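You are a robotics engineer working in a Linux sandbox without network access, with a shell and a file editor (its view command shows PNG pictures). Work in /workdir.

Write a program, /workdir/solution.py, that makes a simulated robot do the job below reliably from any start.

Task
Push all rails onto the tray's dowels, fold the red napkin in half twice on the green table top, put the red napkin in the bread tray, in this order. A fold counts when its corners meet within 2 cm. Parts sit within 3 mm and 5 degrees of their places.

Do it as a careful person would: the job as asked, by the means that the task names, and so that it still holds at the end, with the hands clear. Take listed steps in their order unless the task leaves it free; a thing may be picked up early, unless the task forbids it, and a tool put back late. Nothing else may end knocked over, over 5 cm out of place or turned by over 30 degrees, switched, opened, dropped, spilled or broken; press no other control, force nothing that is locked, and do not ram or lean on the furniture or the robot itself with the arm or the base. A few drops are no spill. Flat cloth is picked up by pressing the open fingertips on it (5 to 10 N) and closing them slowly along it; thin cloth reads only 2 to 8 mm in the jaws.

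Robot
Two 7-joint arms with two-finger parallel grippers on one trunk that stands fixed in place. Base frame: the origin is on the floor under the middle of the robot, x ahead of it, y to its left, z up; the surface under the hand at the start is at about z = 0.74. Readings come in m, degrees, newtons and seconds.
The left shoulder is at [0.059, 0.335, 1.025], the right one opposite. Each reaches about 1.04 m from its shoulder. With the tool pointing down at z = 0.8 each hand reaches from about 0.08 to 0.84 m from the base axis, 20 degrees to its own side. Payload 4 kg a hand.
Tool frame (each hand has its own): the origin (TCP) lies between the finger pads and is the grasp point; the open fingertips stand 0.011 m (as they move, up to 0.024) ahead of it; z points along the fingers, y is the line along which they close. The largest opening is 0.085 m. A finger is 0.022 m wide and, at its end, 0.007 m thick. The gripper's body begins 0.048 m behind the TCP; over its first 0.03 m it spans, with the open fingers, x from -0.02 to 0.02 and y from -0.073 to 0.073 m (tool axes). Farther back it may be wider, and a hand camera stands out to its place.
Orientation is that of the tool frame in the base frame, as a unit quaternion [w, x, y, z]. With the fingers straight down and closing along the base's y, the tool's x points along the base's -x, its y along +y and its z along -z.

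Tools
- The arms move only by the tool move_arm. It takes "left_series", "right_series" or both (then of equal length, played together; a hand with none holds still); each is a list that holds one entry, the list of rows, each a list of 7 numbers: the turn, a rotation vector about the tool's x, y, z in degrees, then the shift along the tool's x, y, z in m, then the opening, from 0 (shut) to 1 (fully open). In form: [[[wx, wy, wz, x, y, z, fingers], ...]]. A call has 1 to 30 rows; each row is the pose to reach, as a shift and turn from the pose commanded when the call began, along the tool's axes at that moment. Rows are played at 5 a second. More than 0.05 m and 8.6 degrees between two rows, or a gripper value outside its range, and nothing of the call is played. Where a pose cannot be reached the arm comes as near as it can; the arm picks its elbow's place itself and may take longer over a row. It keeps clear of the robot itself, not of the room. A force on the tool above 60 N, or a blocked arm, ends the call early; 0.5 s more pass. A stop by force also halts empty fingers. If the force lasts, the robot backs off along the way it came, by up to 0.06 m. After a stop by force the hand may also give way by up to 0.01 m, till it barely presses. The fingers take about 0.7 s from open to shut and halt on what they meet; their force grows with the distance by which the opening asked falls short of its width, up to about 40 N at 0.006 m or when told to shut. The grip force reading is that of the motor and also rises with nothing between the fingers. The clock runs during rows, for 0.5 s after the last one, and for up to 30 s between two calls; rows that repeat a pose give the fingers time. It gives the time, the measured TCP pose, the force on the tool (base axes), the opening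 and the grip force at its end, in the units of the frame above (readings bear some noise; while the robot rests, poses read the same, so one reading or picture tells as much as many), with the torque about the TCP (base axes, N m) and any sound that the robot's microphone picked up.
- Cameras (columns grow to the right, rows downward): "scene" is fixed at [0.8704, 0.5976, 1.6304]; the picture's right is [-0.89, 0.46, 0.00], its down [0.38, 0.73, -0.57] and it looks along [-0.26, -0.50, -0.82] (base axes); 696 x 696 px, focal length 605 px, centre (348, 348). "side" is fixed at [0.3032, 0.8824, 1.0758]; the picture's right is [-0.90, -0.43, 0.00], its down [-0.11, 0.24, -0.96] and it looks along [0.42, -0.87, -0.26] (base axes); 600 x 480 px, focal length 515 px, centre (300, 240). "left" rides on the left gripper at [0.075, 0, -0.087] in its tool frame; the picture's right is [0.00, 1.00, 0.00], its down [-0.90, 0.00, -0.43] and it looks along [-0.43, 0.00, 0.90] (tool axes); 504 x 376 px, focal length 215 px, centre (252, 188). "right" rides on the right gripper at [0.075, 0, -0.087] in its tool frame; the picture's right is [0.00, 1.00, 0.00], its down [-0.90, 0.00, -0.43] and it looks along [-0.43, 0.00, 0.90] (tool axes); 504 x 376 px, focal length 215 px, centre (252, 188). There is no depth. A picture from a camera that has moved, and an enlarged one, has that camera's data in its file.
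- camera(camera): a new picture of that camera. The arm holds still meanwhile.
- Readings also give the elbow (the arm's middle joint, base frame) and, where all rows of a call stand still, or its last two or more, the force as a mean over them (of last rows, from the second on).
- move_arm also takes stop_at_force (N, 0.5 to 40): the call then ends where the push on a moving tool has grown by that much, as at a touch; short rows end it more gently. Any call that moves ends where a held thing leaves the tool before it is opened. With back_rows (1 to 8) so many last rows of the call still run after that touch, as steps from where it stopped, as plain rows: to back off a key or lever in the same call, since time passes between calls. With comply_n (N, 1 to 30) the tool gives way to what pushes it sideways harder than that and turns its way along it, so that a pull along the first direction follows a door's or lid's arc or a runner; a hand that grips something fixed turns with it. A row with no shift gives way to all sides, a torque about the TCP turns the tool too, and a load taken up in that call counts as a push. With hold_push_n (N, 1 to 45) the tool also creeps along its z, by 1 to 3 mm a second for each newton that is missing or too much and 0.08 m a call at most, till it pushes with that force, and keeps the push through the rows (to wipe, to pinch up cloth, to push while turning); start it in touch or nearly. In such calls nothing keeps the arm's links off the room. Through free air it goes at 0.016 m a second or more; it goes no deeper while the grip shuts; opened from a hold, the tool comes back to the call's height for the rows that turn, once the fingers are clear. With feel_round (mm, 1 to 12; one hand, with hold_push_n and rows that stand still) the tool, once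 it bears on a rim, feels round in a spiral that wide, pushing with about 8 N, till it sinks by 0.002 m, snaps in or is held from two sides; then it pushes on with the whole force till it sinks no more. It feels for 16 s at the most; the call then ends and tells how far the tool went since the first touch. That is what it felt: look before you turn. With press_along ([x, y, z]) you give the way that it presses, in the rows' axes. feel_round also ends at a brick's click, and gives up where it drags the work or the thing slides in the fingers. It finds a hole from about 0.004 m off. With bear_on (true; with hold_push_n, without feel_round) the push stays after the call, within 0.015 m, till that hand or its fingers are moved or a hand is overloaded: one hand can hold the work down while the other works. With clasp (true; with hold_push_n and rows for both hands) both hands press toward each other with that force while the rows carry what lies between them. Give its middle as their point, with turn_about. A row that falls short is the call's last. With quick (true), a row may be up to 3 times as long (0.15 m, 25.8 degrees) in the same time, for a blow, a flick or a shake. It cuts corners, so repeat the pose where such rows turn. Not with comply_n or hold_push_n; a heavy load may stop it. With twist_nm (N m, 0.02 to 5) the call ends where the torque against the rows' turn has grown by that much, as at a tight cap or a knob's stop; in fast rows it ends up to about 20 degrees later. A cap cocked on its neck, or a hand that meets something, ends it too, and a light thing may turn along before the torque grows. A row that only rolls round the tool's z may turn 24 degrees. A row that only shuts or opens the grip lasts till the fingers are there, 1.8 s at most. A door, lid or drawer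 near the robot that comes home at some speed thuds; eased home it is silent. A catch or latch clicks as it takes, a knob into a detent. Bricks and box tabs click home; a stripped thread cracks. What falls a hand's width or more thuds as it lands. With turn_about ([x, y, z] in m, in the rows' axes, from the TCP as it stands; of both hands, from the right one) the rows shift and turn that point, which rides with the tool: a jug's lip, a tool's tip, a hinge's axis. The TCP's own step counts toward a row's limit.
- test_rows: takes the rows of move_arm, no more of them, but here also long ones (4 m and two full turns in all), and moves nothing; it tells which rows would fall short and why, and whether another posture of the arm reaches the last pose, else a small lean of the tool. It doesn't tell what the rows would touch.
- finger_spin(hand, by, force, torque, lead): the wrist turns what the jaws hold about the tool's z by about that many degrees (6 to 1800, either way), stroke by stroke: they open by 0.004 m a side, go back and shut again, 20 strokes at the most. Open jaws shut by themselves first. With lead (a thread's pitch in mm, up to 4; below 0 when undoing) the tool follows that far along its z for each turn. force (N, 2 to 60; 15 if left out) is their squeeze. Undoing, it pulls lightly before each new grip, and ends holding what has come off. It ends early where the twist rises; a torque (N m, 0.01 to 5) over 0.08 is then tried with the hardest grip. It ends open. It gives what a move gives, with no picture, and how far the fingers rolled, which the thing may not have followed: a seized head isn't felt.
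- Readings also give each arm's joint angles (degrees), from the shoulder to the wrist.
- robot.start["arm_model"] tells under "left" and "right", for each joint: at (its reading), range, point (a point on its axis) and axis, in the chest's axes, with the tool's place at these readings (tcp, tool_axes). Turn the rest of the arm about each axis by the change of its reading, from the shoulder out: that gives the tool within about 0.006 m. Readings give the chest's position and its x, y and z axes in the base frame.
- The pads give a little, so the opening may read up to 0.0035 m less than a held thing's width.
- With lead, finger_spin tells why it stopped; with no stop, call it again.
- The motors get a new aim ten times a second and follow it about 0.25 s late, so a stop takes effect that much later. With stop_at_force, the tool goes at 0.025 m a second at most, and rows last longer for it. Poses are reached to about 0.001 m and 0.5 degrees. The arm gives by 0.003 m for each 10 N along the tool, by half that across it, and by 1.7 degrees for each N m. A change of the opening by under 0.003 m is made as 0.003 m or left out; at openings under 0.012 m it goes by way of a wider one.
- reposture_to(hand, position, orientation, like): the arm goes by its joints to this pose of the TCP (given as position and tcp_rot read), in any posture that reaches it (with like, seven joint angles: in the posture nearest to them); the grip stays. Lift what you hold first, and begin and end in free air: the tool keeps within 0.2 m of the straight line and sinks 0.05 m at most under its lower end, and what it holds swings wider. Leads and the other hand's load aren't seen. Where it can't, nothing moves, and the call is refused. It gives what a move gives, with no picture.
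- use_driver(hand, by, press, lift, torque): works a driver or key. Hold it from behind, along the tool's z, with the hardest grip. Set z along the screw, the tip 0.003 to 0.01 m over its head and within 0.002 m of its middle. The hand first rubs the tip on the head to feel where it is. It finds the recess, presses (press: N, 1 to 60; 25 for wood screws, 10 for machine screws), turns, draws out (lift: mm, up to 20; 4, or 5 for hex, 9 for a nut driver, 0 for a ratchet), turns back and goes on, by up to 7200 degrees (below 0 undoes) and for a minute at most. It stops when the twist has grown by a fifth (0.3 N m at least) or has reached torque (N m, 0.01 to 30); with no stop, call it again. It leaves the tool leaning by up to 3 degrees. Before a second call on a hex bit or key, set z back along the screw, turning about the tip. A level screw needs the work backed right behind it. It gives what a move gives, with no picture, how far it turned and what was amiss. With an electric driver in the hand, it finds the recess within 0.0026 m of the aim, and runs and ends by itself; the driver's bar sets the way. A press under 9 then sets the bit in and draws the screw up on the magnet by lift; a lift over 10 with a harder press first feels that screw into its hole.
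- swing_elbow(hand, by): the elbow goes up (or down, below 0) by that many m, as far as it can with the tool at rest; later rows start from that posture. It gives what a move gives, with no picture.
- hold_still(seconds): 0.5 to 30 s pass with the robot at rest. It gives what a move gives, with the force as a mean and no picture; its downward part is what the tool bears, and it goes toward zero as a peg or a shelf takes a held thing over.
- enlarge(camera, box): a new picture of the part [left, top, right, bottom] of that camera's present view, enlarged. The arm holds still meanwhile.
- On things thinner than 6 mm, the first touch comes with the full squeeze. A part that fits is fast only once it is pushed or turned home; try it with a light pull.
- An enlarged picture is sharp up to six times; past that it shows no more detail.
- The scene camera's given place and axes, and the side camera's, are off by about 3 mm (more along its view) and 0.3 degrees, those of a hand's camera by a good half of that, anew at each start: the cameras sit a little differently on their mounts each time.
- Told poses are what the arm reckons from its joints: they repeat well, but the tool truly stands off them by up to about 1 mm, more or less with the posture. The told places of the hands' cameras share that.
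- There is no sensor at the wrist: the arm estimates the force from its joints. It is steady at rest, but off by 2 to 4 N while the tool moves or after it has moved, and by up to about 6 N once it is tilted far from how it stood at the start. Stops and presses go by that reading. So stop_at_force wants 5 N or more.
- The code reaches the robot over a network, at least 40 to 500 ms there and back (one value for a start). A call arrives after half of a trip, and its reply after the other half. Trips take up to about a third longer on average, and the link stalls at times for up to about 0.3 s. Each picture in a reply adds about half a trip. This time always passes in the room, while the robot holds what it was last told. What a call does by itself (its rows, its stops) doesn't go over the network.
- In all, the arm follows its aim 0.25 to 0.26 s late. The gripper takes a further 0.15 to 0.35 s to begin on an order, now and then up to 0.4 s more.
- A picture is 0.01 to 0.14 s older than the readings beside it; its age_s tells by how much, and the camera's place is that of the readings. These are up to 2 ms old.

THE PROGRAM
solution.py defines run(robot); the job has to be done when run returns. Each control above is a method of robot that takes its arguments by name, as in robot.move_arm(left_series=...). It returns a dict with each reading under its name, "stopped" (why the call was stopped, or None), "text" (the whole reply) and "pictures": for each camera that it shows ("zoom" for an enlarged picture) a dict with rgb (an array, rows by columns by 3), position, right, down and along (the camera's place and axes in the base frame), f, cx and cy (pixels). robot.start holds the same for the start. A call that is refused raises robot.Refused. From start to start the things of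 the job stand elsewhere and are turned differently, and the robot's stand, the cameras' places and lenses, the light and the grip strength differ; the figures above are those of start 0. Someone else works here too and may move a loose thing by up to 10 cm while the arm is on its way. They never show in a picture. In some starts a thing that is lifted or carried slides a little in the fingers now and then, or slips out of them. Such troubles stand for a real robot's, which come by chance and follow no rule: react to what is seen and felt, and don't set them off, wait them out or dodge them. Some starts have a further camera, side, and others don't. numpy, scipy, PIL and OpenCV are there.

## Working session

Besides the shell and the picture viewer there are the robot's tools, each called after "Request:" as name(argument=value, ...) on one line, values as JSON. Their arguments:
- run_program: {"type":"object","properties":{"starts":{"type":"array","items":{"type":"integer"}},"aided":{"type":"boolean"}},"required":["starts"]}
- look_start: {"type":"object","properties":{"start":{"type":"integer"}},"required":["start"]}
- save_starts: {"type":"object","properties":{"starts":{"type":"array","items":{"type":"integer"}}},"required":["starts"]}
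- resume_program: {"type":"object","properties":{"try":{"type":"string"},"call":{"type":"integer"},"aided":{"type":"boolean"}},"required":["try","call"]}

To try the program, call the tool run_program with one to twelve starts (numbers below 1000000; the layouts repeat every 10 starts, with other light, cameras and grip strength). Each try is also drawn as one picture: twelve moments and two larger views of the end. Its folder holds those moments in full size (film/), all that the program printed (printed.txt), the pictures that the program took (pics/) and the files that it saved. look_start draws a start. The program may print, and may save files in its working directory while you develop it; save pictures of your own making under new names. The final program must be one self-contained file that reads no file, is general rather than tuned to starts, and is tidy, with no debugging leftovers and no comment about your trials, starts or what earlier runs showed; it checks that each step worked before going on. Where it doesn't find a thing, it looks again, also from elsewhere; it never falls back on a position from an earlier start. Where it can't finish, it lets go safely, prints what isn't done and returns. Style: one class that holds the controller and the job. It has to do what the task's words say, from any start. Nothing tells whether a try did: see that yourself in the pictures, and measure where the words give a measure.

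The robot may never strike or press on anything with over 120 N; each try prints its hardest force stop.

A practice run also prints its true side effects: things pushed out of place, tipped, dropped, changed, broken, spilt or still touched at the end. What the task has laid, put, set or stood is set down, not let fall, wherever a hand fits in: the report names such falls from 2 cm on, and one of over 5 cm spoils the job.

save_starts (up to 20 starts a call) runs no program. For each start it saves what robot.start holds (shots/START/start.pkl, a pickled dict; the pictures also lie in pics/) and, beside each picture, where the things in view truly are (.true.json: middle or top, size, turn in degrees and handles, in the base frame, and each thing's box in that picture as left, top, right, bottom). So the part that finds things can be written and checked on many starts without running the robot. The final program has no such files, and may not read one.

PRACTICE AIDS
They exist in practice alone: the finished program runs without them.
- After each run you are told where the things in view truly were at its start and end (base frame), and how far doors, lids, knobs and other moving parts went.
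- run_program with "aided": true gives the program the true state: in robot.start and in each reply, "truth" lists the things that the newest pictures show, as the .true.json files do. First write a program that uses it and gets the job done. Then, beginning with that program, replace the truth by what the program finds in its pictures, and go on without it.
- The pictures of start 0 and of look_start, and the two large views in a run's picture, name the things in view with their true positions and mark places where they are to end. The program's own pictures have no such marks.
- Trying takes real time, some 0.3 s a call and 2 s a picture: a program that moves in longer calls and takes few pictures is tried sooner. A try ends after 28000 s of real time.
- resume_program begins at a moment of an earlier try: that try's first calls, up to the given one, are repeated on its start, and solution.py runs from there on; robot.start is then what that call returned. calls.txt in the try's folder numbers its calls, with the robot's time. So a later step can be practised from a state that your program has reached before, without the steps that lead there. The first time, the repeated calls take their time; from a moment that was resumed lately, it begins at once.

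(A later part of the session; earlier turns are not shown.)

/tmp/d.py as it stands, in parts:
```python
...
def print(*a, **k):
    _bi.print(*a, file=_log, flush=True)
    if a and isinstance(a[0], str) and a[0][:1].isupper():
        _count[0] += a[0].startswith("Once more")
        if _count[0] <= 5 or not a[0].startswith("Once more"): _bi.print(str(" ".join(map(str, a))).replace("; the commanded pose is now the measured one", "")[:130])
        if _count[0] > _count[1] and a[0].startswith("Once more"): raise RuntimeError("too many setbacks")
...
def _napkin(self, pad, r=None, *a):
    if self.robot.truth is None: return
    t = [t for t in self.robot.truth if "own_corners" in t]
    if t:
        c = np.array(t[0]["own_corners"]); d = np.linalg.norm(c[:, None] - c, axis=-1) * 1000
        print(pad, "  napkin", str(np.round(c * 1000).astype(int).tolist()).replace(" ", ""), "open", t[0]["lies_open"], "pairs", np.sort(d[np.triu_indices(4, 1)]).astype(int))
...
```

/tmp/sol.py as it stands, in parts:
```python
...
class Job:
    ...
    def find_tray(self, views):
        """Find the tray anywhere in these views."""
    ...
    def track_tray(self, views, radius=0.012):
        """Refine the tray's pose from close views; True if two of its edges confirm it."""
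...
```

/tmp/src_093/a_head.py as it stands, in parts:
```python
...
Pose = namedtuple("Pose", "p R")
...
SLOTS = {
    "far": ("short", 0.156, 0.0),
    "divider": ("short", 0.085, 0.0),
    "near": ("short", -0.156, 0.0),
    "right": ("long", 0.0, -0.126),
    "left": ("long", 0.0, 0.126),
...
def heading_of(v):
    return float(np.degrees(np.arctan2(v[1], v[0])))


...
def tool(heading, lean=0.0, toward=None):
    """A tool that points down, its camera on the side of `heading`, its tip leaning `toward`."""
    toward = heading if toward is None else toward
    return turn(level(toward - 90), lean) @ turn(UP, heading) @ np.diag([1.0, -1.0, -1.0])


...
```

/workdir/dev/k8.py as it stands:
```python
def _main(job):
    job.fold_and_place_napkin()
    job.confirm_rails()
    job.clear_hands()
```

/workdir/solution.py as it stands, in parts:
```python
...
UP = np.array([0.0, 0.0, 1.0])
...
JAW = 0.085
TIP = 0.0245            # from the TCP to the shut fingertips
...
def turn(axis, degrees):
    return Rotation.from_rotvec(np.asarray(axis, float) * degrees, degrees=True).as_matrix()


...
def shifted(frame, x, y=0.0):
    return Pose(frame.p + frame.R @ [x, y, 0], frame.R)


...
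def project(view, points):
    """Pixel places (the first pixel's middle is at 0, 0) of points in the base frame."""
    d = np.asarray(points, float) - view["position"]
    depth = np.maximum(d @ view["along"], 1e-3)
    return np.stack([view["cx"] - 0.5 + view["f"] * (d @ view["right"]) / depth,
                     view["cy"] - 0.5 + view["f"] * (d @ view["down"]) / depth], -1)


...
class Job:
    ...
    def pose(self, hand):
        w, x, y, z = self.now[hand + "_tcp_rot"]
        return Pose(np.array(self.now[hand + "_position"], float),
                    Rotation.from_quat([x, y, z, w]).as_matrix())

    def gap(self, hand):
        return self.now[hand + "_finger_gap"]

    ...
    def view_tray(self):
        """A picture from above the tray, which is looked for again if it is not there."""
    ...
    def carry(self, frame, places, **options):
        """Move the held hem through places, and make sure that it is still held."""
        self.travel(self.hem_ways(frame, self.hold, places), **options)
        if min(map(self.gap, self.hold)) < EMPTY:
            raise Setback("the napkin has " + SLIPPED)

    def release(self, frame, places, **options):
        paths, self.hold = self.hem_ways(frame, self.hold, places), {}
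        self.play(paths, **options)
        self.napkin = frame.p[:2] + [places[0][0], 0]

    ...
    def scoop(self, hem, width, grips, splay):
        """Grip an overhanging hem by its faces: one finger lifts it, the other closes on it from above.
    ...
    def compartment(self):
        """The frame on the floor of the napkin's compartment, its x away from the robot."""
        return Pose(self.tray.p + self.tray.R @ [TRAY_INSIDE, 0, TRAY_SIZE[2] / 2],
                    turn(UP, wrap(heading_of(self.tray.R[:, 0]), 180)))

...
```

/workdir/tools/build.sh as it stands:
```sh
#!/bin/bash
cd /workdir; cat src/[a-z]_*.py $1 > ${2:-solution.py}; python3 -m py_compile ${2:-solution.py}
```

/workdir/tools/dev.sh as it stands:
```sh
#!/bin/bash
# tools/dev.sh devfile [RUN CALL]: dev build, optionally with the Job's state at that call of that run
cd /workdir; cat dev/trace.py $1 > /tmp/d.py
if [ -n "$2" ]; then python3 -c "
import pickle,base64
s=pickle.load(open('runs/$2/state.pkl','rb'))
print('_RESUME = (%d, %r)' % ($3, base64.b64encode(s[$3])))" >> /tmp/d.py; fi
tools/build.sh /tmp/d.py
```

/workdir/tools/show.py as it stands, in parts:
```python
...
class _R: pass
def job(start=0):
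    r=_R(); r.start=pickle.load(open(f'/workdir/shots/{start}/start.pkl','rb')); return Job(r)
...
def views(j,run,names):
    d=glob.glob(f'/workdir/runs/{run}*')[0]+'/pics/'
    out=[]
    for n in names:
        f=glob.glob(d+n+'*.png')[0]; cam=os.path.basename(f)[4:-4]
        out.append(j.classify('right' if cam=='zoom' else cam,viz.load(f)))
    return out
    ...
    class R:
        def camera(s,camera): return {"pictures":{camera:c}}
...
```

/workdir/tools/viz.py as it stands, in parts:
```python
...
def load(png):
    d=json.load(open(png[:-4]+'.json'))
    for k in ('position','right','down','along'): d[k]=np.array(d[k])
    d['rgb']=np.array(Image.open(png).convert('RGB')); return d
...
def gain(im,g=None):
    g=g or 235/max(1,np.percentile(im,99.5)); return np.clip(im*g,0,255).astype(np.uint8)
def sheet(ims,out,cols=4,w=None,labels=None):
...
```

```bash
cd /workdir; sed -n 70,209p src/a_head.py | grep -n "" | sed -n 95,140p; cat src/c_vision.py; grep -n "def view_tray" -A22 src/d_rails.py; grep -n "def build_tray" -A45 src/d_rails.py;  grep -n "def find_tray" -A40 src/d_rails.py
```

```text
95:    signs = np.array([[1, 1, 0], [1, -1, 0], [-1, -1, 0], [-1, 1, 0]])
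96:    return pose.p + (signs * [length / 2, width / 2, 0]) @ pose.R.T
97:
98:
99:def footprint(pose, length, width):
100:    mask = np.zeros(MAP_SHAPE, np.uint8)
101:    cv2.fillConvexPoly(mask, np.round(cells(box_points(pose, length, width))).astype(np.int32), 1)
102:    return mask > 0
103:
104:
105:def silhouette(view, pose, size):
106:    """The pixels that a box covers."""
107:    corners = np.vstack([box_points(pose, *size[:2]) + side * size[2] / 2 * pose.R[:, 2]
108:                         for side in (-1, 1)])
109:    hull = cv2.convexHull(np.round(np.clip(project(view, corners), -1e4, 1e4)).astype(np.int32))
110:    return cv2.fillConvexPoly(np.zeros(view["rgb"].shape[:2], np.uint8), hull, 1) > 0
111:
112:
113:class Job:
114:    """The controller and the job."""
115:
116:    def __init__(self, robot):
117:        self.robot = robot
118:        self.now = robot.start
119:        self.aim = {hand: self.pose(hand) for hand in HANDS}
120:        self.opening = {hand: min(1.0, self.gap(hand) / JAW) for hand in HANDS}
121:        self.table_z = 0.74
122:        self.table = np.zeros(MAP_SHAPE, bool)
123:        self.table_colour = {}
124:        self.mount = {}
125:        self.calibrated = set()
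126:        self.tray = None
127:        self.tray_home = None
128:        self.seated = []
129:        self.carried = None
130:        self.bench = None
131:        self.napkin = None
132:        self.cover = None
133:        self.stretches = 0      # how often in a row both hands have hung the napkin
134:        self.draped = False
135:        self.folds = None
136:        self.crease = 0.0       # the heading from the last crease into the cloth
137:        self.hold = {}
138:        rows, columns = np.indices(MAP_SHAPE)
139:        self.grid = np.stack([MAP_ORIGIN[0] + rows * CELL, MAP_ORIGIN[1] + columns * CELL,
140:                              np.zeros(MAP_SHAPE)], -1)

    # ------------------------------------------------------------------ vision

    def look(self, camera, box=None):
        """A new picture, or an enlarged part of one, with its materials told apart."""
        if box is None:
            picture = self.robot.camera(camera=camera)["pictures"][camera]
        else:
            picture = self.robot.enlarge(camera=camera, box=box)["pictures"]["zoom"]
        view = self.classify(camera, picture)
        view["gripper"] = np.zeros(view["light"].shape, bool)
        if camera in HANDS:
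            axes = ("right", "down", "along")
            told = Pose(view["position"], np.stack([view[axis] for axis in axes], 1))
            there = self.pose(camera)
            eye = compose(there, self.mount.setdefault(camera, compose(inverse(there), told)))
            view.update(zip(axes, eye.R.T), position=eye.p)
            finger = self.gap(camera) / 2 + 0.009
            for middle, size in (((0, finger, -0.02), (0.026, 0.022, 0.065)),
                                 ((0, finger + 0.025, -0.053), (0.04, 0.065, 0.045)),
                                 ((0, 0.0, -0.067), (0.044, 0.08, 0.04))):
                for mirror in ([1, 1, 1], [1, -1, 1]):
                    part = compose(there, Pose(np.multiply(middle, mirror), np.eye(3)))
                    view["gripper"] |= silhouette(view, part, size)
        return view

    def calibrate(self, hand):
        """Correct the place of a hand's camera by where it sees the wide open fingers' pads.

        Their dark inner faces are set off by a light strip along the camera's side.
        """
        view, there = self.look(hand, [118, 150, 386, 350]), self.pose(hand)
        (x, y, z), spread = np.eye(3) * 0.001, np.linspace(-1, 1, 8)[:, None]
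        face, side = 43 * y, (14 * spread - 9.5) * z
        edges = [(face + 11.5 * x + side, 0.5 * y, -0.5 * x), (face - 11.5 * x + side, -x, x),
                 (face + 11.5 * x + (3 + 2 * spread) * y - 27 * z, 0.5 * z, -0.5 * z),
                 (face + 11.5 * z + 6 * spread * x, z, -z)]
        pairs = [np.vstack([(edge[0] + edge[i]) * [1, mirror, 1]
                            for edge in edges for mirror in (1, -1)]) for i in (1, 2)]
        shift = np.zeros(3)
        for step in (0.001, 0.0002):
            shifts = shift + step * (np.indices((17, 17, 17)).reshape(3, -1).T - 8)
            light, dark = (sample(view["light"], project(view, there.p + (points + shifts[:, None])
                                                         @ there.R.T)) for points in pairs)
            scores = np.tanh((light - dark) / 0.4).mean(1)
            shift = shifts[np.argmax(scores)]
        if scores.max() > 0.5:
            self.mount[hand].p[:] -= shift
            self.calibrated.add(hand)

    def classify(self, camera, picture):
        """Masks of table, rails, tray and napkin, by their colours relative to the table's."""
        view = dict(picture, camera=camera, rgb=np.asarray(picture["rgb"], np.float32))
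        for key in ("position", "right", "down", "along"):
            view[key] = np.asarray(picture[key], float)
        logs = np.log(cv2.GaussianBlur(view["rgb"], (0, 0), 1.0) + 4)
        colour = np.dstack([logs[..., 0] - logs[..., 1], logs[..., 1] - logs[..., 2], logs.mean(2)])
        greenish = (colour[..., 0] < -0.02) & (colour[..., 1] - colour[..., 0] > 0.22)
        greenish = morph(greenish & (colour[..., 2] > np.log(25)), cv2.MORPH_OPEN, 3)
        if greenish.mean() > 0.04:
            self.table_colour[camera] = np.median(colour[greenish], axis=0)
        red, yellow, light = np.moveaxis(
            colour - self.table_colour.get(camera, np.array([-0.17, 0.19, 4.3])), 2, 0)
        view["light"] = light
        view["green"] = (red < 0.12) & (yellow - red > -0.17) & (light > -1.3)
        view["redness"] = red - 1.2 * yellow
        scale = view["f"] / max(view["position"][2] - self.table_z, 0.1)
        view["napkin"] = morph(morph(view["redness"] > 0.78, cv2.MORPH_OPEN, 1),
                               cv2.MORPH_CLOSE, np.clip(0.005 * scale, 2, 14))
        wood = (red > 0.25) & ~view["napkin"]
        view["tray"] = wood & (yellow - 0.9 * red + 0.1 * light > -0.25) & (yellow > 0.05)
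        view["rail"] = wood & ~view["tray"] & (yellow > -0.2) & (red - 0.5 * light > 0.42)
        view["backdrop"] = view["green"] | view["tray"]
        view["coloured"] = view["backdrop"] | view["napkin"]
        return view

    def mapped(self, views, name, height):
        """For each cell of the map, how many views show that material at that height."""
        points = self.grid + (self.table_z + height) * UP
        return sum((sample(view[name], project(view, points)) > 0.5).astype(np.int32)
                   for view in views)

    def map_table(self, views):
        """Widen the known table top by what these views show of it."""
        green = morph(self.mapped(views, "green", 0.0) > 0, cv2.MORPH_OPEN, 8)
        known = largest(morph(green | self.table, cv2.MORPH_CLOSE, 15)) & (green | self.table)
        if known.any():
            hull = cv2.convexHull(cv2.findNonZero(known.astype(np.uint8)))
            self.table = cv2.fillConvexPoly(np.zeros(MAP_SHAPE, np.uint8), hull, 1) > 0

    def inside_table(self, points):
        """How far points lie inside the table's edge."""
        depth = cv2.distanceTransform(self.table.astype(np.uint8), cv2.DIST_L2, 5) * CELL
        return sample(depth, cells(points).reshape(1, -1, 2)).reshape(np.shape(points)[:-1])

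    def find_rectangles(self, evidence, sizes, least, limit, headings=range(-90, 90, 2)):
        """Rectangles (name, pose) that cover the positive cells of a map and end where they do."""
        found = []
        rows, columns = np.nonzero(evidence > 0)
        if len(rows) < 50:
            return found
        centre = np.array([columns.max() + columns.min(), rows.max() + rows.min()]) / 2
        half = int(np.hypot(np.ptp(rows), np.ptp(columns)) / 2) + 20
        offsets = np.arange(-half, half + 1)
        candidates = []
        for heading in headings:
            along, across = level(heading)[1::-1], level(heading + 90)[1::-1]
            matrix = np.c_[along, across, centre - half * (along + across)]
            turned = cv2.warpAffine(evidence.astype(np.float32), matrix, (len(offsets),) * 2,
                                    flags=cv2.INTER_LINEAR | cv2.WARP_INVERSE_MAP)
            for name, (length, width) in sizes.items():
                n, m = int(length / CELL) // 2, max(int(width / CELL) // 2 - 1, 1)
                ends, sides = cv2.blur(turned, (9, 2 * m + 1)), cv2.blur(turned, (2 * n - 1, 3))
                score = (cv2.blur(turned, (2 * n - 1, 2 * m + 1))
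                         - 0.25 * np.maximum(np.roll(ends, n + 6, 1), np.roll(ends, -n - 6, 1))
                         - 0.05 * (np.roll(sides, m + 5, 0) + np.roll(sides, -m - 5, 0)))
                peaks = (score > least) & (score >= cv2.dilate(score, np.ones((9, 31))))
                for row, column in zip(*np.nonzero(peaks)):
                    place = MAP_ORIGIN + CELL * (matrix @ [column, row, 1])[::-1]
                    candidates.append((score[row, column], name,
                                       Pose(np.r_[place, self.table_z], turn(UP, heading))))
        taken = np.zeros(MAP_SHAPE, bool)
        for _, name, pose in sorted(candidates, key=lambda c: -c[0])[:400]:
            area = footprint(pose, *sizes[name])
            if len(found) < limit and taken[area].mean() < 0.25:
                found.append((name, pose))
                taken |= footprint(pose, sizes[name][0], sizes[name][1] + 0.008)
        return found

    @staticmethod
    def outline(view, pose, box):
        """Points (body frame) on a box's outline in a view, their edges' directions and sides."""
        eye, half = pose.R.T @ (view["position"] - pose.p) - box.middle, box.size / 2
        points, directions, sides = [], [], []
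        for axis, a, b in ((0, 1, 2), (1, 0, 2), (2, 0, 1)):
            places = np.linspace(-1, 1, max(int(box.size[axis] / 0.004), 7))
            for i, j in ((-1, -1), (-1, 1), (1, -1), (1, 1)):
                if (i * eye[a] > half[a]) != (j * eye[b] > half[b]):
                    edge = np.zeros((len(places), 3))
                    edge[:, axis] = places * max(half[axis] - 0.003, half[axis] / 2)
                    edge[:, a], edge[:, b] = i * half[a], j * half[b]
                    points.append(edge + box.middle)
                    directions.append(np.tile(np.eye(3)[axis], (len(places), 1)))
                    sides.append(np.full(len(places), min(2 * axis + (i > 0), 4)))
        return np.vstack(points), np.vstack(directions), np.concatenate(sides)

    def edge_offsets(self, view, pose, box, radius):
        """Where a view shows a box's outline: points, pixel normals, offsets, edge numbers."""
        points, directions, numbers = self.outline(view, pose, box)
        world = pose.p + points @ pose.R.T
        uv = project(view, world)
        tangent = project(view, world + 0.001 * directions @ pose.R.T) - uv
        tangent /= np.maximum(np.linalg.norm(tangent, axis=1, keepdims=True), 1e-9)
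        normal = tangent[:, ::-1] * [1, -1]
        middle = project(view, pose.p + pose.R @ box.middle)
        normal *= np.sign(np.sum(normal * (uv - middle), 1, keepdims=True))
        scale = view["f"] / max(np.median((world - view["position"]) @ view["along"]), 0.05)
        reach = int(max(radius * scale, 2) * 2) + 9
        steps = np.arange(-reach, reach + 1) / 2
        lines = uv[:, None] + normal[:, None] * steps[:, None]

        def profile(image):
            return sum(sample(image, lines + tangent[:, None] * k) for k in (-1, 0, 1)) / 3

        index = np.arange(9, len(steps) - 9)
        inner, outer = (cv2.blur(profile(view[name]), (5, 1)) for name in (box.inside, box.outside))
        score = inner[:, index - 5] + outer[:, index + 5]
        score += 0.2 * (inner[:, index - 2] + outer[:, index + 2])
        best = np.argmax(score - 0.1 * np.abs(steps[index]) / steps[-1], axis=1)
        each = np.arange(len(uv))
        rgb = profile(view["rgb"])[each[:, None], index[best][:, None] + np.arange(-8, 9)]
        first, last = rgb[:, 1:4].mean(1), rgb[:, -4:-1].mean(1)
        contrast = np.maximum(np.sum((first - last) ** 2, 1), 1.0)
        share = np.einsum("nkc,nc->nk", rgb[:, 3:-3] - last[:, None], first - last)
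        share = np.clip(share / contrast[:, None], 0, 1)
        offsets = steps[index[best]] - 2.75 + 0.5 * share.sum(1)
        good = score[each, best] > 1.75
        return points[good], normal[good], offsets[good], numbers[good]

    def fit_body(self, views, pose, boxes, freedom, radius, marks=()):
        """Fit a body of boxes to its outline. `freedom`: how far it may shift (m) and turn (degrees).

        `marks` are (view, point in the body's frame, pixel place). Gives the pose and, for the
        sides -y, +y, -x and +x, how much edge the best view confirms, in the first box's edges.
        """
        freedom = np.asarray(freedom, float) + 1e-7
        moved, support = np.zeros(6), np.zeros(4)
        nudges = np.eye(6) * np.r_[[1e-4] * 3, [1e-2] * 3]

        def stepped(change):
            return compose(pose, Pose(change[:3], turn(change[3:], 1)))

        for search in (radius, radius / 2, min(radius / 3, 0.003), 0.0015):
            parts = [(view, *map(np.concatenate, zip(*(self.edge_offsets(view, pose, box, search)
                                                       for box in boxes)))) for view in views]
            for view, point, uv in marks:
                miss = uv - project(view, pose.p + pose.R @ point)
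                parts.append((view, np.tile(point, (16, 1)), np.tile(np.eye(2), (8, 1)),
                              np.tile(miss, 8), np.full(16, 4)))
            slopes, offsets = [], np.concatenate([part[3] for part in parts])
            if len(offsets) < 8:
                return pose, np.zeros(4)
            for view, points, normals, _, _ in parts:
                before = project(view, pose.p + points @ pose.R.T)
                slopes.append(np.stack([
                    np.sum((project(view, q.p + points @ q.R.T) - before) * normals, 1)
                    for q in map(stepped, nudges)], 1) / nudges.sum(0))
            slopes, change = np.vstack(slopes), np.zeros(6)
            for spread in (20.0, 5.0, 2.0, 1.0, 0.6, 0.6):
                weights = 1 / (1 + ((offsets - slopes @ change) / spread) ** 2) ** 2
                weighted = slopes.T * weights
                change = np.linalg.solve(weighted @ slopes + np.diag(freedom ** -2),
                                         weighted @ offsets - moved / freedom ** 2)
            fits = np.abs(offsets - slopes @ change) < 1.2
            pose, moved, support = stepped(change), moved + change, np.zeros(4)
            totals = np.maximum(boxes[0].size[[0, 0, 1, 1]] // 0.004, 7)
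            for part, kept in zip(parts, np.split(fits, np.cumsum([len(p[3]) for p in parts]))):
                support = np.maximum(support, np.bincount(part[4][kept], minlength=5)[:4] / totals)
        return pose, support

    def find_hole(self, view, pose, place, search):
        """The pixel place of a rail's hole near `place` along its top, or None."""
        pitch = 0.00025
        along, across = np.meshgrid(place + np.arange(-search - 0.008, search + 0.008, pitch),
                                    np.arange(-0.0065, 0.0066, pitch), indexing="ij")
        points = pose.p + np.stack([along, across, np.full_like(along, 0.015)], -1) @ pose.R.T
        uv = project(view, points)
        seen = sample(np.ones(view["light"].shape), uv) > 0.99
        if seen.mean() < 0.3:
            return None
        grey = sample(view["rgb"][..., 0], uv)
        usual = np.percentile(grey[seen], 60)
        dark = np.clip((0.85 - grey / usual) / 0.3, 0, 1) * seen
        score = (cv2.filter2D(dark, -1, disc(15) / disc(15).sum())
                 - cv2.blur(dark, (41, 81)))[:, dark.shape[1] // 2]
        score[:28] = score[-28:] = 0
        row = int(np.argmax(score))
        weights = dark * (np.hypot(along - along[row, 0], across) < 0.0062)
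        if score[row] < 0.35 or not seen[row - 22:row + 23].all():
            return None
        return project(view, np.tensordot(weights, points, 2) / weights.sum())
62:    def view_tray(self):
63-        """A picture from above the tray, which is looked for again if it is not there."""
64-        for _ in range(3):
65-            above = np.r_[self.tray.p[:2] - [0.125, 0], self.table_z + 0.26]
66-            self.travel({"right": [self.rise("right", 0.12),
67-                                   Way(above, tool(0, 25), None if self.carried else 1.0)]}, settle=1)
68-            view = self.look("right")
69-            if self.track_tray([view], 0.02) and self.tray_misfit(view) < 0.002:
70-                return view
71-            self.find_tray([view, self.look("scene")])
72-        raise Setback("the tray cannot be made out")
73-
74-    def measure_tray(self):
75-        """Find the tray; its known size checks the table's height, its dowels its far end."""
76-        for aside in (0.0, -0.2, 0.2, 0.0):
77-            try:
78-                self.tray = None
79-                self.find_tray(self.survey(aside))
80-                view = self.view_tray()
81-                break
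82-            except Setback as setback:
83-                print("Looking again:", setback)
84-        else:
510:    def build_tray(self):
511-        """Push the five rails on; for those out of reach the tray is drawn nearer meanwhile."""
512-        self.measure_tray()
513-        shorts = sorted((slot for slot in SLOTS if SLOTS[slot][0] == "short"),
514-                        key=lambda slot: -self.slot_pose(slot).p[0])
515-        failures = 0
516-        for _ in range(45):
517-            try:
518-                self.let_go()
519-                view = self.view_tray()
520-                self.check_slots(view)
521-                empty = [slot for slot in (*shorts, "right", "left") if slot not in self.seated]
522-                if not empty:
523-                    return self.put_tray_back()
524-                strays = [rail for rail in self.find_rails([view], self.tray.p)
525-                          if self.on_tray(rail.pose.p)]
526-                if strays:
527-                    rail = strays[failures % len(strays)]
528-                    self.rescue_rail("right", rail, self.free_place(rail.kind, self.survey()))
529-                    continue
530-                if empty[0] not in shorts[:2]:
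531-                    self.put_tray_back()
532-                self.draw_tray_near(empty[0])
533-                self.seat_rail(empty[0], self.fetch_rail(SLOTS[empty[0]][0], failures))
534-                failures = 0
535-            except Setback as setback:
536-                print("Once more:", setback)
537-                failures += SLIPPED not in str(setback)
538-        raise Setback("not all rails are on their dowels")
539-
540-    def let_go(self):
541-        """Put a rail that is still held back where it was taken, and open the hands."""
542-        if self.carried is not None and self.gap(self.carried[0]) > 0.008:
543-            self.aim = {hand: self.pose(hand) for hand in HANDS}
544-            self.lay_rail(*self.carried, 0.02)
545-        self.carried = None
546-        for hand in HANDS:
547-            if self.opening[hand] < 0.1:
548-                self.move(hand, opening=0.4)
28:    def find_tray(self, views):
29-        """Find the tray anywhere in these views."""
30-        tray, rail, green = (self.mapped(views, name, TRAY_TOP) > 0
31-                             for name in ("tray", "rail", "green"))
32-        wood = largest(morph((tray | rail if self.seated else tray) & self.table, cv2.MORPH_OPEN, 6))
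33-        evidence = np.where(green, -1.0, wood)
34-        headings = (range(-90, 90, 2) if self.tray is None
35-                    else heading_of(self.tray.R[:, 0]) + np.arange(-44, 45, 2))
36-        for _, pose in self.find_rectangles(evidence, {"tray": TRAY_SIZE[:2]}, 0.45, 1, headings):
37-            pose = Pose(pose.p + (TRAY_TOP - TRAY_SIZE[2] / 2) * UP, pose.R)
38-            pose, support = self.fit_body(views, pose, self.tray_boxes(SLOTS),
39-                                          [0.05, 0.05, 0, 0, 0, 10], 0.02)
40-            if min(support[:2].max(), support[2:].max()) > 0.15 or self.seated:
41-                self.tray = pose
42-                return
43-        raise Setback("the tray is not in view")
44-
45-    def tray_misfit(self, view):
46-        """The area in which a view shows table within the tray's outline, or tray around it."""
47-        inner, outer, around = (footprint(self.tray, *TRAY_SIZE[:2] + 2 * margin)
48-                                for margin in (-0.01, 0.015, 0.08))
49-        green, wood = (self.mapped([view], name, TRAY_TOP) > 0 for name in ("green", "tray"))
50-        wrong = green & inner | wood & self.table & around & ~outer
51-        return morph(wrong, cv2.MORPH_OPEN, 3).sum() * CELL ** 2
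52-
53-    def track_tray(self, views, radius=0.012):
54-        """Refine the tray's pose from close views; True if two of its edges confirm it."""
55-        boxes = self.tray_boxes(self.seated if self.carried else SLOTS)
56-        pose, support = self.fit_body(views, self.tray, boxes, [0.01, 0.01, 0, 0, 0, 3], radius)
57-        confirmed = min(support[:2].max(), support[2:].max()) > 0.1 and support.sum() > 0.45
58-        if confirmed:
59-            self.tray = pose
60-        return confirmed
61-
62-    def view_tray(self):
63-        """A picture from above the tray, which is looked for again if it is not there."""
64-        for _ in range(3):
65-            above = np.r_[self.tray.p[:2] - [0.125, 0], self.table_z + 0.26]
66-            self.travel({"right": [self.rise("right", 0.12),
67-                                   Way(above, tool(0, 25), None if self.carried else 1.0)]}, settle=1)
68-            view = self.look("right")
```

```bash
cd /workdir
cat > /tmp/q3.py <<'E'
import sys; sys.path.insert(0,'/workdir/tools')
from show import *
j=job(0); j.table[:]=True; j.seated=list(SLOTS)
for run,n in (('093_start419','396'),('093_start405','392')):
    v,=views(j,run,[n]); v['gripper']=np.zeros(v['light'].shape,bool)
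    j.tray=Pose(np.array([0.7,-0.42,0.747]),np.eye(3)); j.find_tray([v]); print(j.track_tray([v],0.02),j.tray.p,heading_of(j.tray.R[:,0]), v['position']-tool(0,25)@[.075,0,-.087]+[.125,0,0])
E
python3 /tmp/q3.py; sed -n 70,165p src/a_head.py; grep -n "def lookout" -A8 src/*.py
```

```text
True [ 0.71727348 -0.42120578  0.747     ] -3.140924205713688 [ 0.7104947  -0.4212      0.99975485]
True [ 0.71437386 -0.42378235  0.747     ] -2.4800200789927933 [ 0.7115947  -0.4227      1.00045485]
class Setback(Exception):
    """A step did not work; it may be tried again."""


def unit(v):
    return np.asarray(v, float) / max(np.linalg.norm(v), 1e-9)


def wrap(angle, period=360.0):
    return (angle + period / 2) % period - period / 2


def level(heading):
    """The level unit vector with this heading."""
    return np.array([np.cos(np.radians(heading)), np.sin(np.radians(heading)), 0.0])


def heading_of(v):
    return float(np.degrees(np.arctan2(v[1], v[0])))


def turn(axis, degrees):
    return Rotation.from_rotvec(np.asarray(axis, float) * degrees, degrees=True).as_matrix()


def rotvec(R):
    return Rotation.from_matrix(R).as_rotvec(degrees=True)


def tool(heading, lean=0.0, toward=None):
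    """A tool that points down, its camera on the side of `heading`, its tip leaning `toward`."""
    toward = heading if toward is None else toward
    return turn(level(toward - 90), lean) @ turn(UP, heading) @ np.diag([1.0, -1.0, -1.0])


def swing_and_heading(R):
    """A tool's orientation as its tilt from straight down (rotation vector) and its heading."""
    axis = np.cross(-UP, R[:, 2])
    swing = unit(axis) * np.degrees(np.arctan2(np.linalg.norm(axis), -R[2, 2]))
    return swing, heading_of(turn(swing, -1) @ R[:, 0])


def compose(a, b):
    return Pose(a.p + a.R @ b.p, a.R @ b.R)


def inverse(a):
    return Pose(-a.R.T @ a.p, a.R.T)


def shifted(frame, x, y=0.0):
    return Pose(frame.p + frame.R @ [x, y, 0], frame.R)


def hem_between(left, right):
    """The frame of the hem between two corners."""
    return Pose((left + right) / 2, turn(UP, heading_of(left - right) - 90))


def project(view, points):
    """Pixel places (the first pixel's middle is at 0, 0) of points in the base frame."""
    d = np.asarray(points, float) - view["position"]
    depth = np.maximum(d @ view["along"], 1e-3)
    return np.stack([view["cx"] - 0.5 + view["f"] * (d @ view["right"]) / depth,
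                     view["cy"] - 0.5 + view["f"] * (d @ view["down"]) / depth], -1)


def sample(image, uv):
    """An image's values at a 2-D array of pixel places; zero outside it."""
    uv = np.clip(uv, -1e4, 1e4).astype(np.float32)
    return cv2.remap(np.asarray(image, np.float32), uv[..., 0], uv[..., 1], cv2.INTER_LINEAR)


def disc(radius):
    return cv2.getStructuringElement(cv2.MORPH_ELLIPSE, (2 * int(radius) + 1,) * 2)


def morph(mask, operation, radius):
    return cv2.morphologyEx(mask.astype(np.uint8), operation, disc(radius)) > 0


def largest(mask):
    """The largest connected part of a mask."""
    count, labels, stats, _ = cv2.connectedComponentsWithStats(mask.astype(np.uint8))
    return labels == 1 + np.argmax(stats[1:, cv2.CC_STAT_AREA]) if count > 1 else mask > 0


def cells(points):
    """Map places (column, row) of points in the base frame."""
    return ((np.asarray(points)[..., :2] - MAP_ORIGIN) / CELL)[..., ::-1]


def box_points(pose, length, width):
    """The four corners of a level rectangle."""
    signs = np.array([[1, 1, 0], [1, -1, 0], [-1, -1, 0], [-1, 1, 0]])
    return pose.p + (signs * [length / 2, width / 2, 0]) @ pose.R.T
src/d_rails.py:4:    def lookout(self, hand, y=None):
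src/d_rails.py-5-        """The ways to a place, by default at its own side, from where a hand looks down."""
src/d_rails.py-6-        y = 0.36 * SIDE[hand] if y is None else y
src/d_rails.py-7-        return [self.rise(hand, 0.13), Way(np.array([0.56, y, self.table_z + 0.28]), tool(0, 25), 1.0)]
src/d_rails.py-8-
src/d_rails.py-9-    def survey(self, aside=0.0):
src/d_rails.py-10-        """Pictures of the table from both hands and from the scene camera."""
src/d_rails.py-11-        self.travel({"left": self.lookout("left", 0.36 + aside),
src/d_rails.py-12-                     "right": self.lookout("right", -0.12 + aside)}, settle=1)
```

```bash
cd /workdir; cat > dev/k7.py <<'E'
_cam = {}
def _zoom(self, at, k=0.15):
    for name in ("side", "scene"):
        if name not in _cam: _cam[name] = self.robot.camera(camera=name)["pictures"][name]
        cam = _cam[name]
        v = {k: np.asarray(cam[k], float) for k in ("position", "right", "down", "along")}; v.update(f=cam["f"], cx=cam["cx"], cy=cam["cy"])
        u = project(v, at + [0, 0, 0.03]); h = k * v["f"] / np.linalg.norm(at - v["position"])
        self.robot.enlarge(camera=name, box=[int(u[0] - h), int(u[1] - h), int(u[0] + h), int(u[1] + h)])
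    _napkin(self, "   zoom"); print("   gap", self.gap("right"))
_ZOOM = True
def _state(self, splay=-11):
    """State with the right hand above the overhanging crease."""
    self.table[100:365, 110:760] = True
    self.seated, self.folds = list(SLOTS), 2
    self.tray = Pose(np.array([0.714, -0.421, 0.747]), turn(UP, -3))
    p, R = self.pose("right"); tip = p + TIP * R[:, 2]
    across, back = 0.9 * JAW / 2, 0.013 * 0.81
    Rb = R @ (turn([0, -1, 0], 45) @ tool(-90, 11)).T
    Rb = turn(UP, heading_of(Rb[:, 0]))
    o = tip - Rb @ [-0.035 + (across + back) * np.sqrt(0.5), 0, 0.06 + (across - back) * np.sqrt(0.5)]
    print("Bench", o, heading_of(Rb[:, 0]))
    self.table_z = o[2]; self.bench = Pose(o, Rb)
    self.check_cloth = lambda *a: None
    return shifted(self.bench, -0.0175)
def _main(self):
    hem = _state(self)
    self.scoop(hem, 0.16, {"right": 0.0}, -11)
    pivot = shifted(hem, 0.105)
    def z(f, x):
        if _ZOOM: _zoom(self, shifted(f, x + 0.06).p)
    for angle, radius in ((0, 0.1), (35, 0.11), (70, 0.12), (105, 0.135)):
        f = Pose(pivot.p, turn(UP, angle) @ pivot.R)
        self.carry(f, [(-radius, 0.07, 40)], step=0.015); z(f, -radius)
    middle, R = self.compartment()
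    frame = Pose(middle, turn(UP, 90) @ R)
    for place in [(0.15, 0.09, 35), (0.04, 0.08, 30), (-0.03, 0.055, 22), (-0.068, 0.02, 18)]:
        self.carry(frame, [place], step=0.015); z(frame, place[0])
    self.release(frame, [(-0.068, 0.02, 18, 0.25)] * 3 + [(-0.093, 0.08, 18)], step=0.015); z(frame, -0.068)
    self.view_tray(); _napkin(self, "End")
E
tools/dev.sh dev/k7.py; python3 -c "import ast;ast.parse(open('/workdir/solution.py').read())"; sed -n '350,356p' runs/093_start419/calls.txt
```

```text
350 611.0 s move_arm
351 611.0 s camera
352 618.7 s move_arm
353 618.8 s camera
354 620.2 s move_arm
355 622.4 s move_arm
356 624.4 s move_arm
```

Request:
resume_program(try="093_start419", call=352, aided=true)

```text
start 419: the program crashed; ended at 617 s after 0 calls; force stops 0; side effects: none; picture: runs/094_start419/film.png
truly, at the start (base frame, m): short tray rail middle [0.71, 0.145, 0.755], turned 0.0 degrees; short tray rail middle [0.691, 0.04, 0.755], turned -176.0 degrees; short tray rail middle [0.672, 0.185, 0.755], turned -2.0 degrees; long tray rail middle [0.744, 0.265, 0.755], turned -6.0 degrees; long tray rail middle [0.692, 0.431, 0.755], turned -175.0 degrees; red napkin middle [0.696, -0.126, 0.754], its own corners [[0.732, -0.104, 0.741], [0.778, -0.134, 0.766], [0.67, -0.257, 0.741], [0.6, -0.018, 0.741]], 37% lying open; green table top top [0.77, -0.08, 0.74], turned -90.0 degrees; bread tray inside top [0.675, -0.415, 0.752], turned -90.0 degrees
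truly, at the end (base frame, m): short tray rail middle [0.799, -0.426, 0.767], turned -93.0 degrees; short tray rail middle [0.87, -0.43, 0.767], turned 87.0 degrees; short tray rail middle [0.559, -0.413, 0.767], turned -93.0 degrees; long tray rail middle [0.708, -0.547, 0.767], turned -3.0 degrees; long tray rail middle [0.721, -0.295, 0.767], turned 177.0 degrees; red napkin middle [0.566, -0.003, 0.743], its own corners [[0.64, -0.081, 0.75], [0.643, -0.08, 0.741], [0.642, -0.083, 0.741], [0.641, -0.081, 0.749]], 25% lying open; green table top top [0.77, -0.08, 0.74], turned -90.0 degrees; bread tray inside top [0.679, -0.42, 0.752], turned -93.0 degrees
Bench [0.499  0.0003 0.7395] -0.025671079395659213
Crash ^^^^^^^^^^^^^^^^^^^^^^^^^^^^^^^^^^^^^^^^^^^^^^^^^^^^^^^^^^^^^^^^^^^^^^^^^
AttributeError: Can't get local object '_state.<lo
Traceback (most recent call last):
  File "solution.py", line 1852, in run
    _states[job.robot.n] = _snap(job); _pk.dump(_states, open("state.pkl", "wb"))
                           ~~~~~^^^^^
  File "solution.py", line 1830, in _snap
    return _zl.compress(_pk.dumps({k: _plain(v) for k, v in vars(job).items() if k not in ("robot", "now", "grid")}), 1)
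                        ~~~~~~~~~^^^^^^^^^^^^^^^^^^^^^^^^^^^^^^^^^^^^^^^^^^^^^^^^^^^^^^^^^^^^^^^^^^^^^^^^^^^^^^^^^^^
AttributeError: Can't get local object '_state.<locals>.<lambda>'
```

```bash
cd /workdir; sed -i 's/    self.check_cloth = lambda \*a: None/    Job.check_cloth = lambda *a: None/' dev/k7.py; grep -n check_cloth dev/k7.py; tools/dev.sh dev/k7.py
```

```text
23:    Job.check_cloth = lambda *a: None
```

Request:
resume_program(try="093_start419", call=352, aided=true)

```text
start 419: the program ran to its end; ended at 658 s after 37 calls; force stops 0; side effects: none; picture: runs/095_start419/film.png
truly, at the start (base frame, m): short tray rail middle [0.71, 0.145, 0.755], turned 0.0 degrees; short tray rail middle [0.691, 0.04, 0.755], turned -176.0 degrees; short tray rail middle [0.672, 0.185, 0.755], turned -2.0 degrees; long tray rail middle [0.744, 0.265, 0.755], turned -6.0 degrees; long tray rail middle [0.692, 0.431, 0.755], turned -175.0 degrees; red napkin middle [0.696, -0.126, 0.754], its own corners [[0.732, -0.104, 0.741], [0.778, -0.134, 0.766], [0.67, -0.257, 0.741], [0.6, -0.018, 0.741]], 37% lying open; green table top top [0.77, -0.08, 0.74], turned -90.0 degrees; bread tray inside top [0.675, -0.415, 0.752], turned -90.0 degrees
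truly, at the end (base frame, m): short tray rail middle [0.799, -0.426, 0.767], turned -93.0 degrees; short tray rail middle [0.87, -0.43, 0.767], turned 87.0 degrees; short tray rail middle [0.559, -0.413, 0.767], turned -93.0 degrees; long tray rail middle [0.708, -0.547, 0.767], turned -3.0 degrees; long tray rail middle [0.721, -0.295, 0.767], turned 177.0 degrees; red napkin middle [0.673, -0.41, 0.755], its own corners [[0.751, -0.338, 0.757], [0.742, -0.327, 0.753], [0.742, -0.325, 0.753], [0.742, -0.324, 0.761]], 26% lying open; green table top top [0.77, -0.08, 0.74], turned -90.0 degrees; bread tray inside top [0.679, -0.42, 0.752], turned -93.0 degrees; bread tray middle [0.714, -0.422, 0.758], turned -93.0 degrees
Bench [0.499  0.0003 0.7395] -0.025671079395659213
End   napkin [[751,-338,757],[742,-327,753],[742,-325,753],[742,-324,761]] open 0.26 pairs [ 2  8  8 14 16 17]
END call 37 t 657.8
```

```bash
cd /workdir; grep -E "napkin|gap" runs/095_start419/log.txt | cut -c1-200; cat > /tmp/z.py <<'E'
import sys; sys.path.insert(0,'/workdir/tools')
from viz import *
d=glob.glob(f'/workdir/runs/{sys.argv[1]}*')[0]
fs=sorted(glob.glob(d+'/pics/*zoom.png')); 
fs=fs[0::2]+[fs[-2]]+fs[1::2]+[fs[-1]]
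sheet([gain(load(f)['rgb']) for f in fs],'/tmp/m.png',5,330,[f.split('/')[-1][:-4] for f in fs])
E
python3 /tmp/z.py 095
```

```text
   gaps [0.0848, 0.0101] {right: P([ 0.0205 -0.      0.    ]|[-90. -11. 180.])}
   zoom   napkin [[607,-81,750],[613,-79,741],[612,-81,741],[612,-80,750]] open 0.21 pairs [ 2  5  9  9 10 11]
   gap 0.0095
   zoom   napkin [[631,-74,751],[635,-71,741],[635,-73,741],[634,-71,750]] open 0.2 pairs [ 2  4  9  9 10 11]
   gap 0.0095
   zoom   napkin [[660,-52,751],[661,-47,741],[662,-49,741],[661,-48,750]] open 0.2 pairs [ 2  4  9  9 10 11]
   gap 0.0095
   zoom   napkin [[670,-15,751],[668,-11,740],[669,-12,741],[668,-11,751]] open 0.19 pairs [ 1  4 10 10 11 11]
   gap 0.0059
   zoom   napkin [[755,-178,751],[752,-174,740],[753,-175,741],[753,-173,751]] open 0.16 pairs [ 1  5 10 10 11 12]
   gap 0.0059
   zoom   napkin [[758,-254,755],[750,-253,740],[752,-254,741],[750,-243,748]] open 0.2 pairs [ 2 12 13 15 15 17]
   gap 0.0059
   zoom   napkin [[754,-319,758],[746,-308,753],[746,-306,753],[746,-305,764]] open 0.22 pairs [ 2 11 11 14 16 17]
   gap 0.0059
   zoom   napkin [[751,-338,757],[742,-327,753],[742,-325,753],[742,-324,761]] open 0.24 pairs [ 2  8  8 14 16 17]
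   gap 0.0059
   zoom   napkin [[751,-338,757],[742,-327,753],[742,-325,753],[742,-324,761]] open 0.26 pairs [ 2  8  8 14 16 17]
   gap 0.0213
End   napkin [[751,-338,757],[742,-327,753],[742,-325,753],[742,-324,761]] open 0.26 pairs [ 2  8  8 14 16 17]
```

View /tmp/m.png

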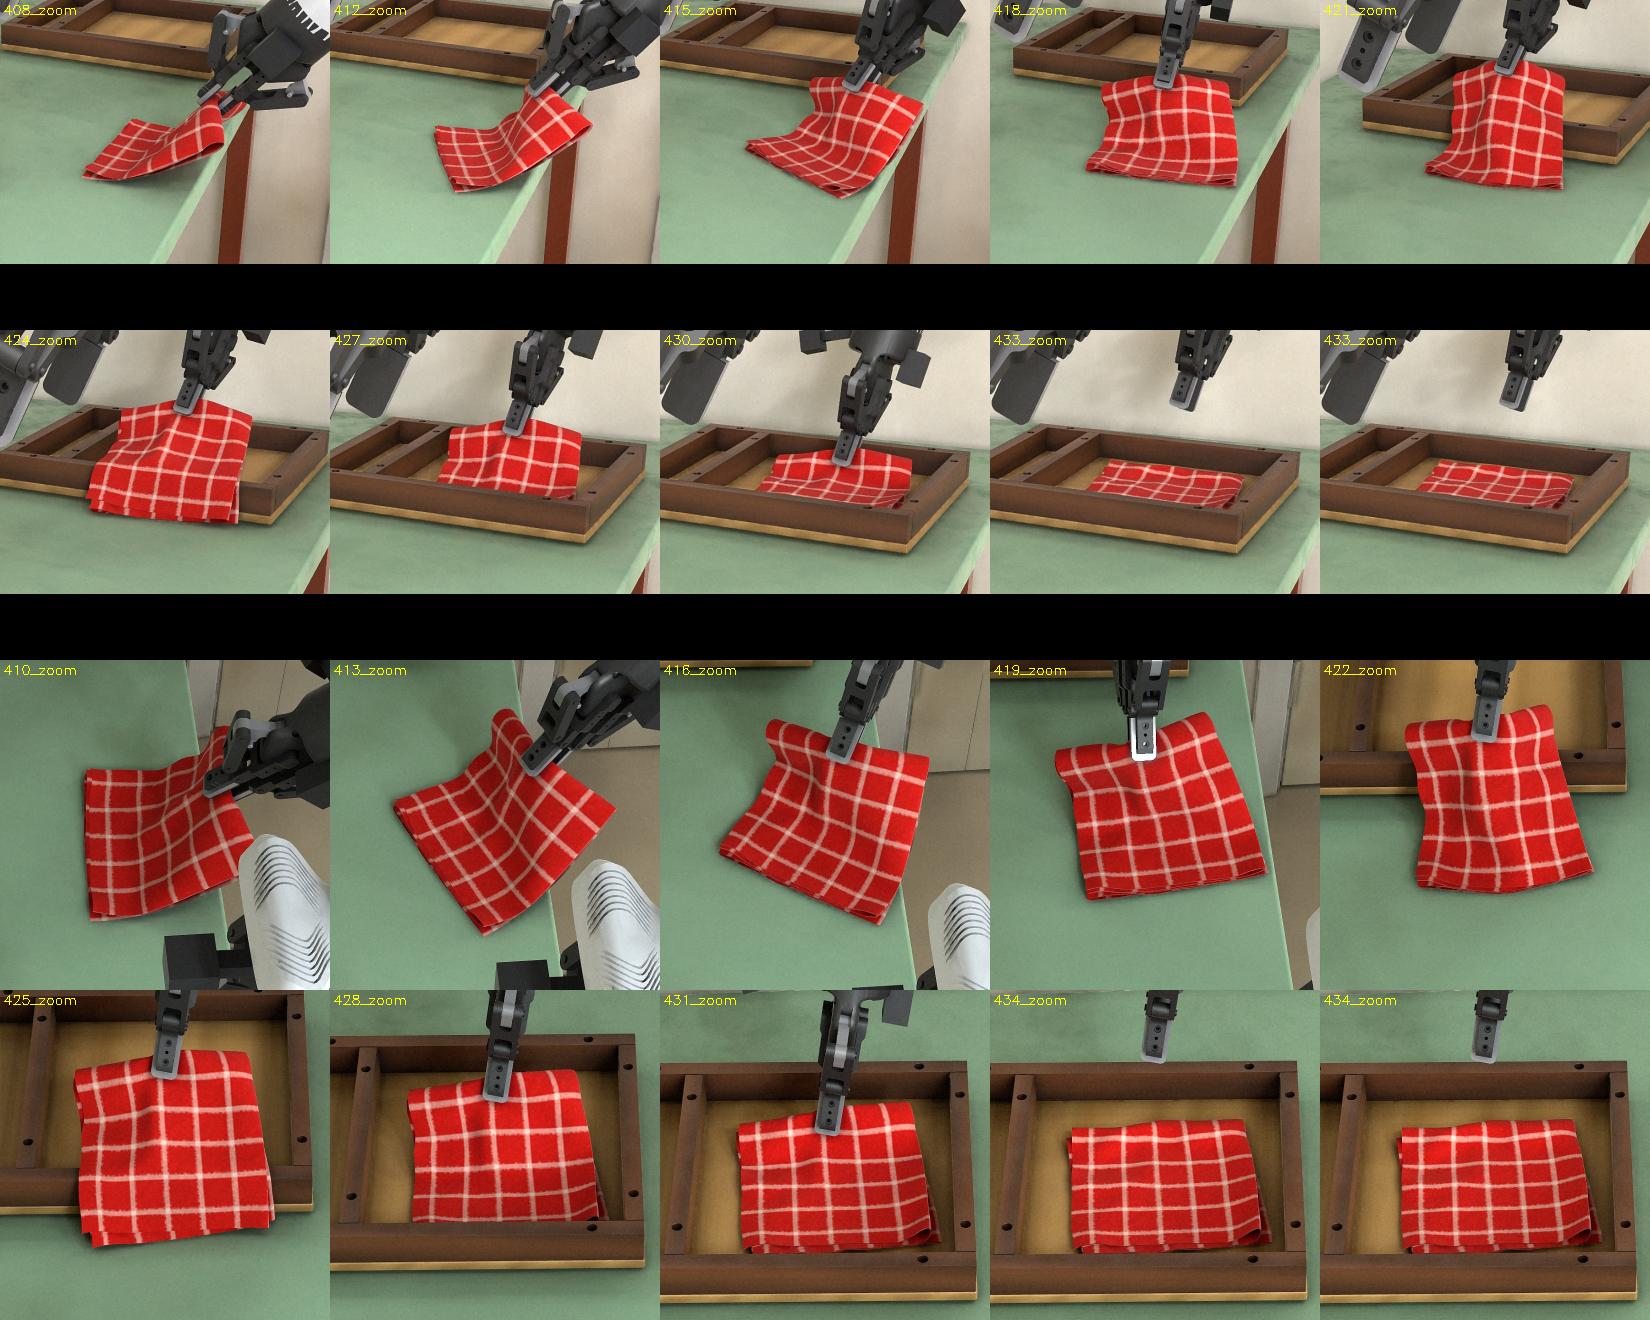

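```bash
cd /workdir; cat dev/k7.py > dev/k8.py; cat >> dev/k8.py <<'E'
_H, _PLACES = 0.05, [(0.165, 0.058, 40), (0.04, 0.058, 32), (-0.03, 0.048, 22), (-0.068, 0.02, 18)]
def _main(self):
    hem = _state(self)
    self.scoop(hem, 0.16, {"right": 0.0}, -11)
    pivot = shifted(hem, 0.105)
    for angle, radius in ((0, 0.1), (35, 0.11), (70, 0.12), (105, 0.135)):
        f = Pose(pivot.p, turn(UP, angle) @ pivot.R)
        self.carry(f, [(-radius, _H, 40)], step=0.015)
    middle, R = self.compartment()
    frame = Pose(middle, turn(UP, 90) @ R)
    self.carry(frame, _PLACES, step=0.015, settle=1)
    self.release(frame, [(-0.068, 0.02, 18, 0.25)] * 3 + [(-0.093, 0.08, 18)], step=0.015)
    self.robot.camera(camera="scene"); _napkin(self, "End")
    self.robot.enlarge(camera="scene", box=[150, 150, 450, 450])
E
tools/dev.sh dev/k8.py; grep -h -A3 "> put_in_tray" runs/084_start*/log.txt | grep -c scoop; for r in runs/084_start* runs/081_start*; do echo $r $(awk '/> put_in_tray/{f=1} f&&/gaps/{print $2,$3; exit}' $r/log.txt) $(grep "pairs" $r/log.txt | tail -1 | sed 's/.*pairs//'); done; cat dev/mess.py
```

```text
12
runs/084_start120 (0.0, 0.04, [ 3 3 7 7 10 10]
runs/084_start121 (0.0, 0.04, [2 3 6 7 8 8]
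runs/084_start122 (0.0, 0.04, [ 3 10 10 12 12 14]
runs/084_start123 (0.0, 0.04, [ 3 6 9 10 12 13]
runs/084_start124 (0.0, 0.04, [2 3 6 6 8 9]
runs/084_start125 (0.0, 0.04, [ 2 4 6 9 10 13]
runs/084_start126 (0.0, 0.04, [2 2 8 8 9 9]
runs/084_start127 (0.0, 0.04, [3 4 4 5 6 8]
runs/084_start128 (0.0, 0.04, [2 3 3 4 5 5]
runs/084_start129 (0.0, 0.04, [3 3 3 5 5 7]
runs/084_start134 (0.0, 0.04, [1 2 2 3 4 4]
runs/084_start136 (0.0, 0.04, [2 3 4 6 7 9]
runs/081_start100 (0.0, 0.04, [2 5 5 6 6 8]
runs/081_start101 (0.0, 0.04, [2 4 4 6 7 8]
runs/081_start102 (0.0, 0.04, [ 2 4 6 8 8 10]
runs/081_start103 (0.0, 0.04, [1 2 3 4 7 8]
runs/081_start104 (0.0, 0.04, [ 4 4 5 8 9 12]
runs/081_start105 (0.0, 0.04, [ 3 6 8 9 10 11]
runs/081_start106 [2 3 4 5 7 7]
runs/081_start107 (0.0, 0.04, [1 2 3 4 5 7]
runs/081_start108 (0.0, 0.04, [ 1 4 6 7 9 10]
runs/081_start109 (0.0, 0.04, [3 3 4 4 7 7]
runs/081_start114 (0.0, 0.04, [1 2 2 3 4 4]
runs/081_start116 [1 1 6 6 6 6]
# practise recovery: some starts reject a good fold, some begin with a one-hand hang
_left.update(spread=11, drag=22, fold=7, put_in_tray=3)
_mode = [None]
_fold, _plans = Job.fold, Job.pinch_plans
def _fold2(self, *a):
    _fold(self, *a)
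    if _mode[0] == self.folds: _mode[0] = None; self.folds = None; self.draped = True; print("Forced rejection")
def _plans2(self, view):
    plans = _plans(self, view)
    if _mode[0] == 0: _mode[0] = None; print("Forced one hand"); return [p for p in plans if len(p) == 1][::-1]
    return plans
Job.fold, Job.pinch_plans = _fold2, _plans2
def _main(job):
    key = int(abs(sum(job.robot.start["pictures"]["scene"]["position"])) * 1e4)
    _mode[0] = (0, 1, 0, 1, 2)[key % 5]; print("Mode", _mode[0])
    job.run()
```

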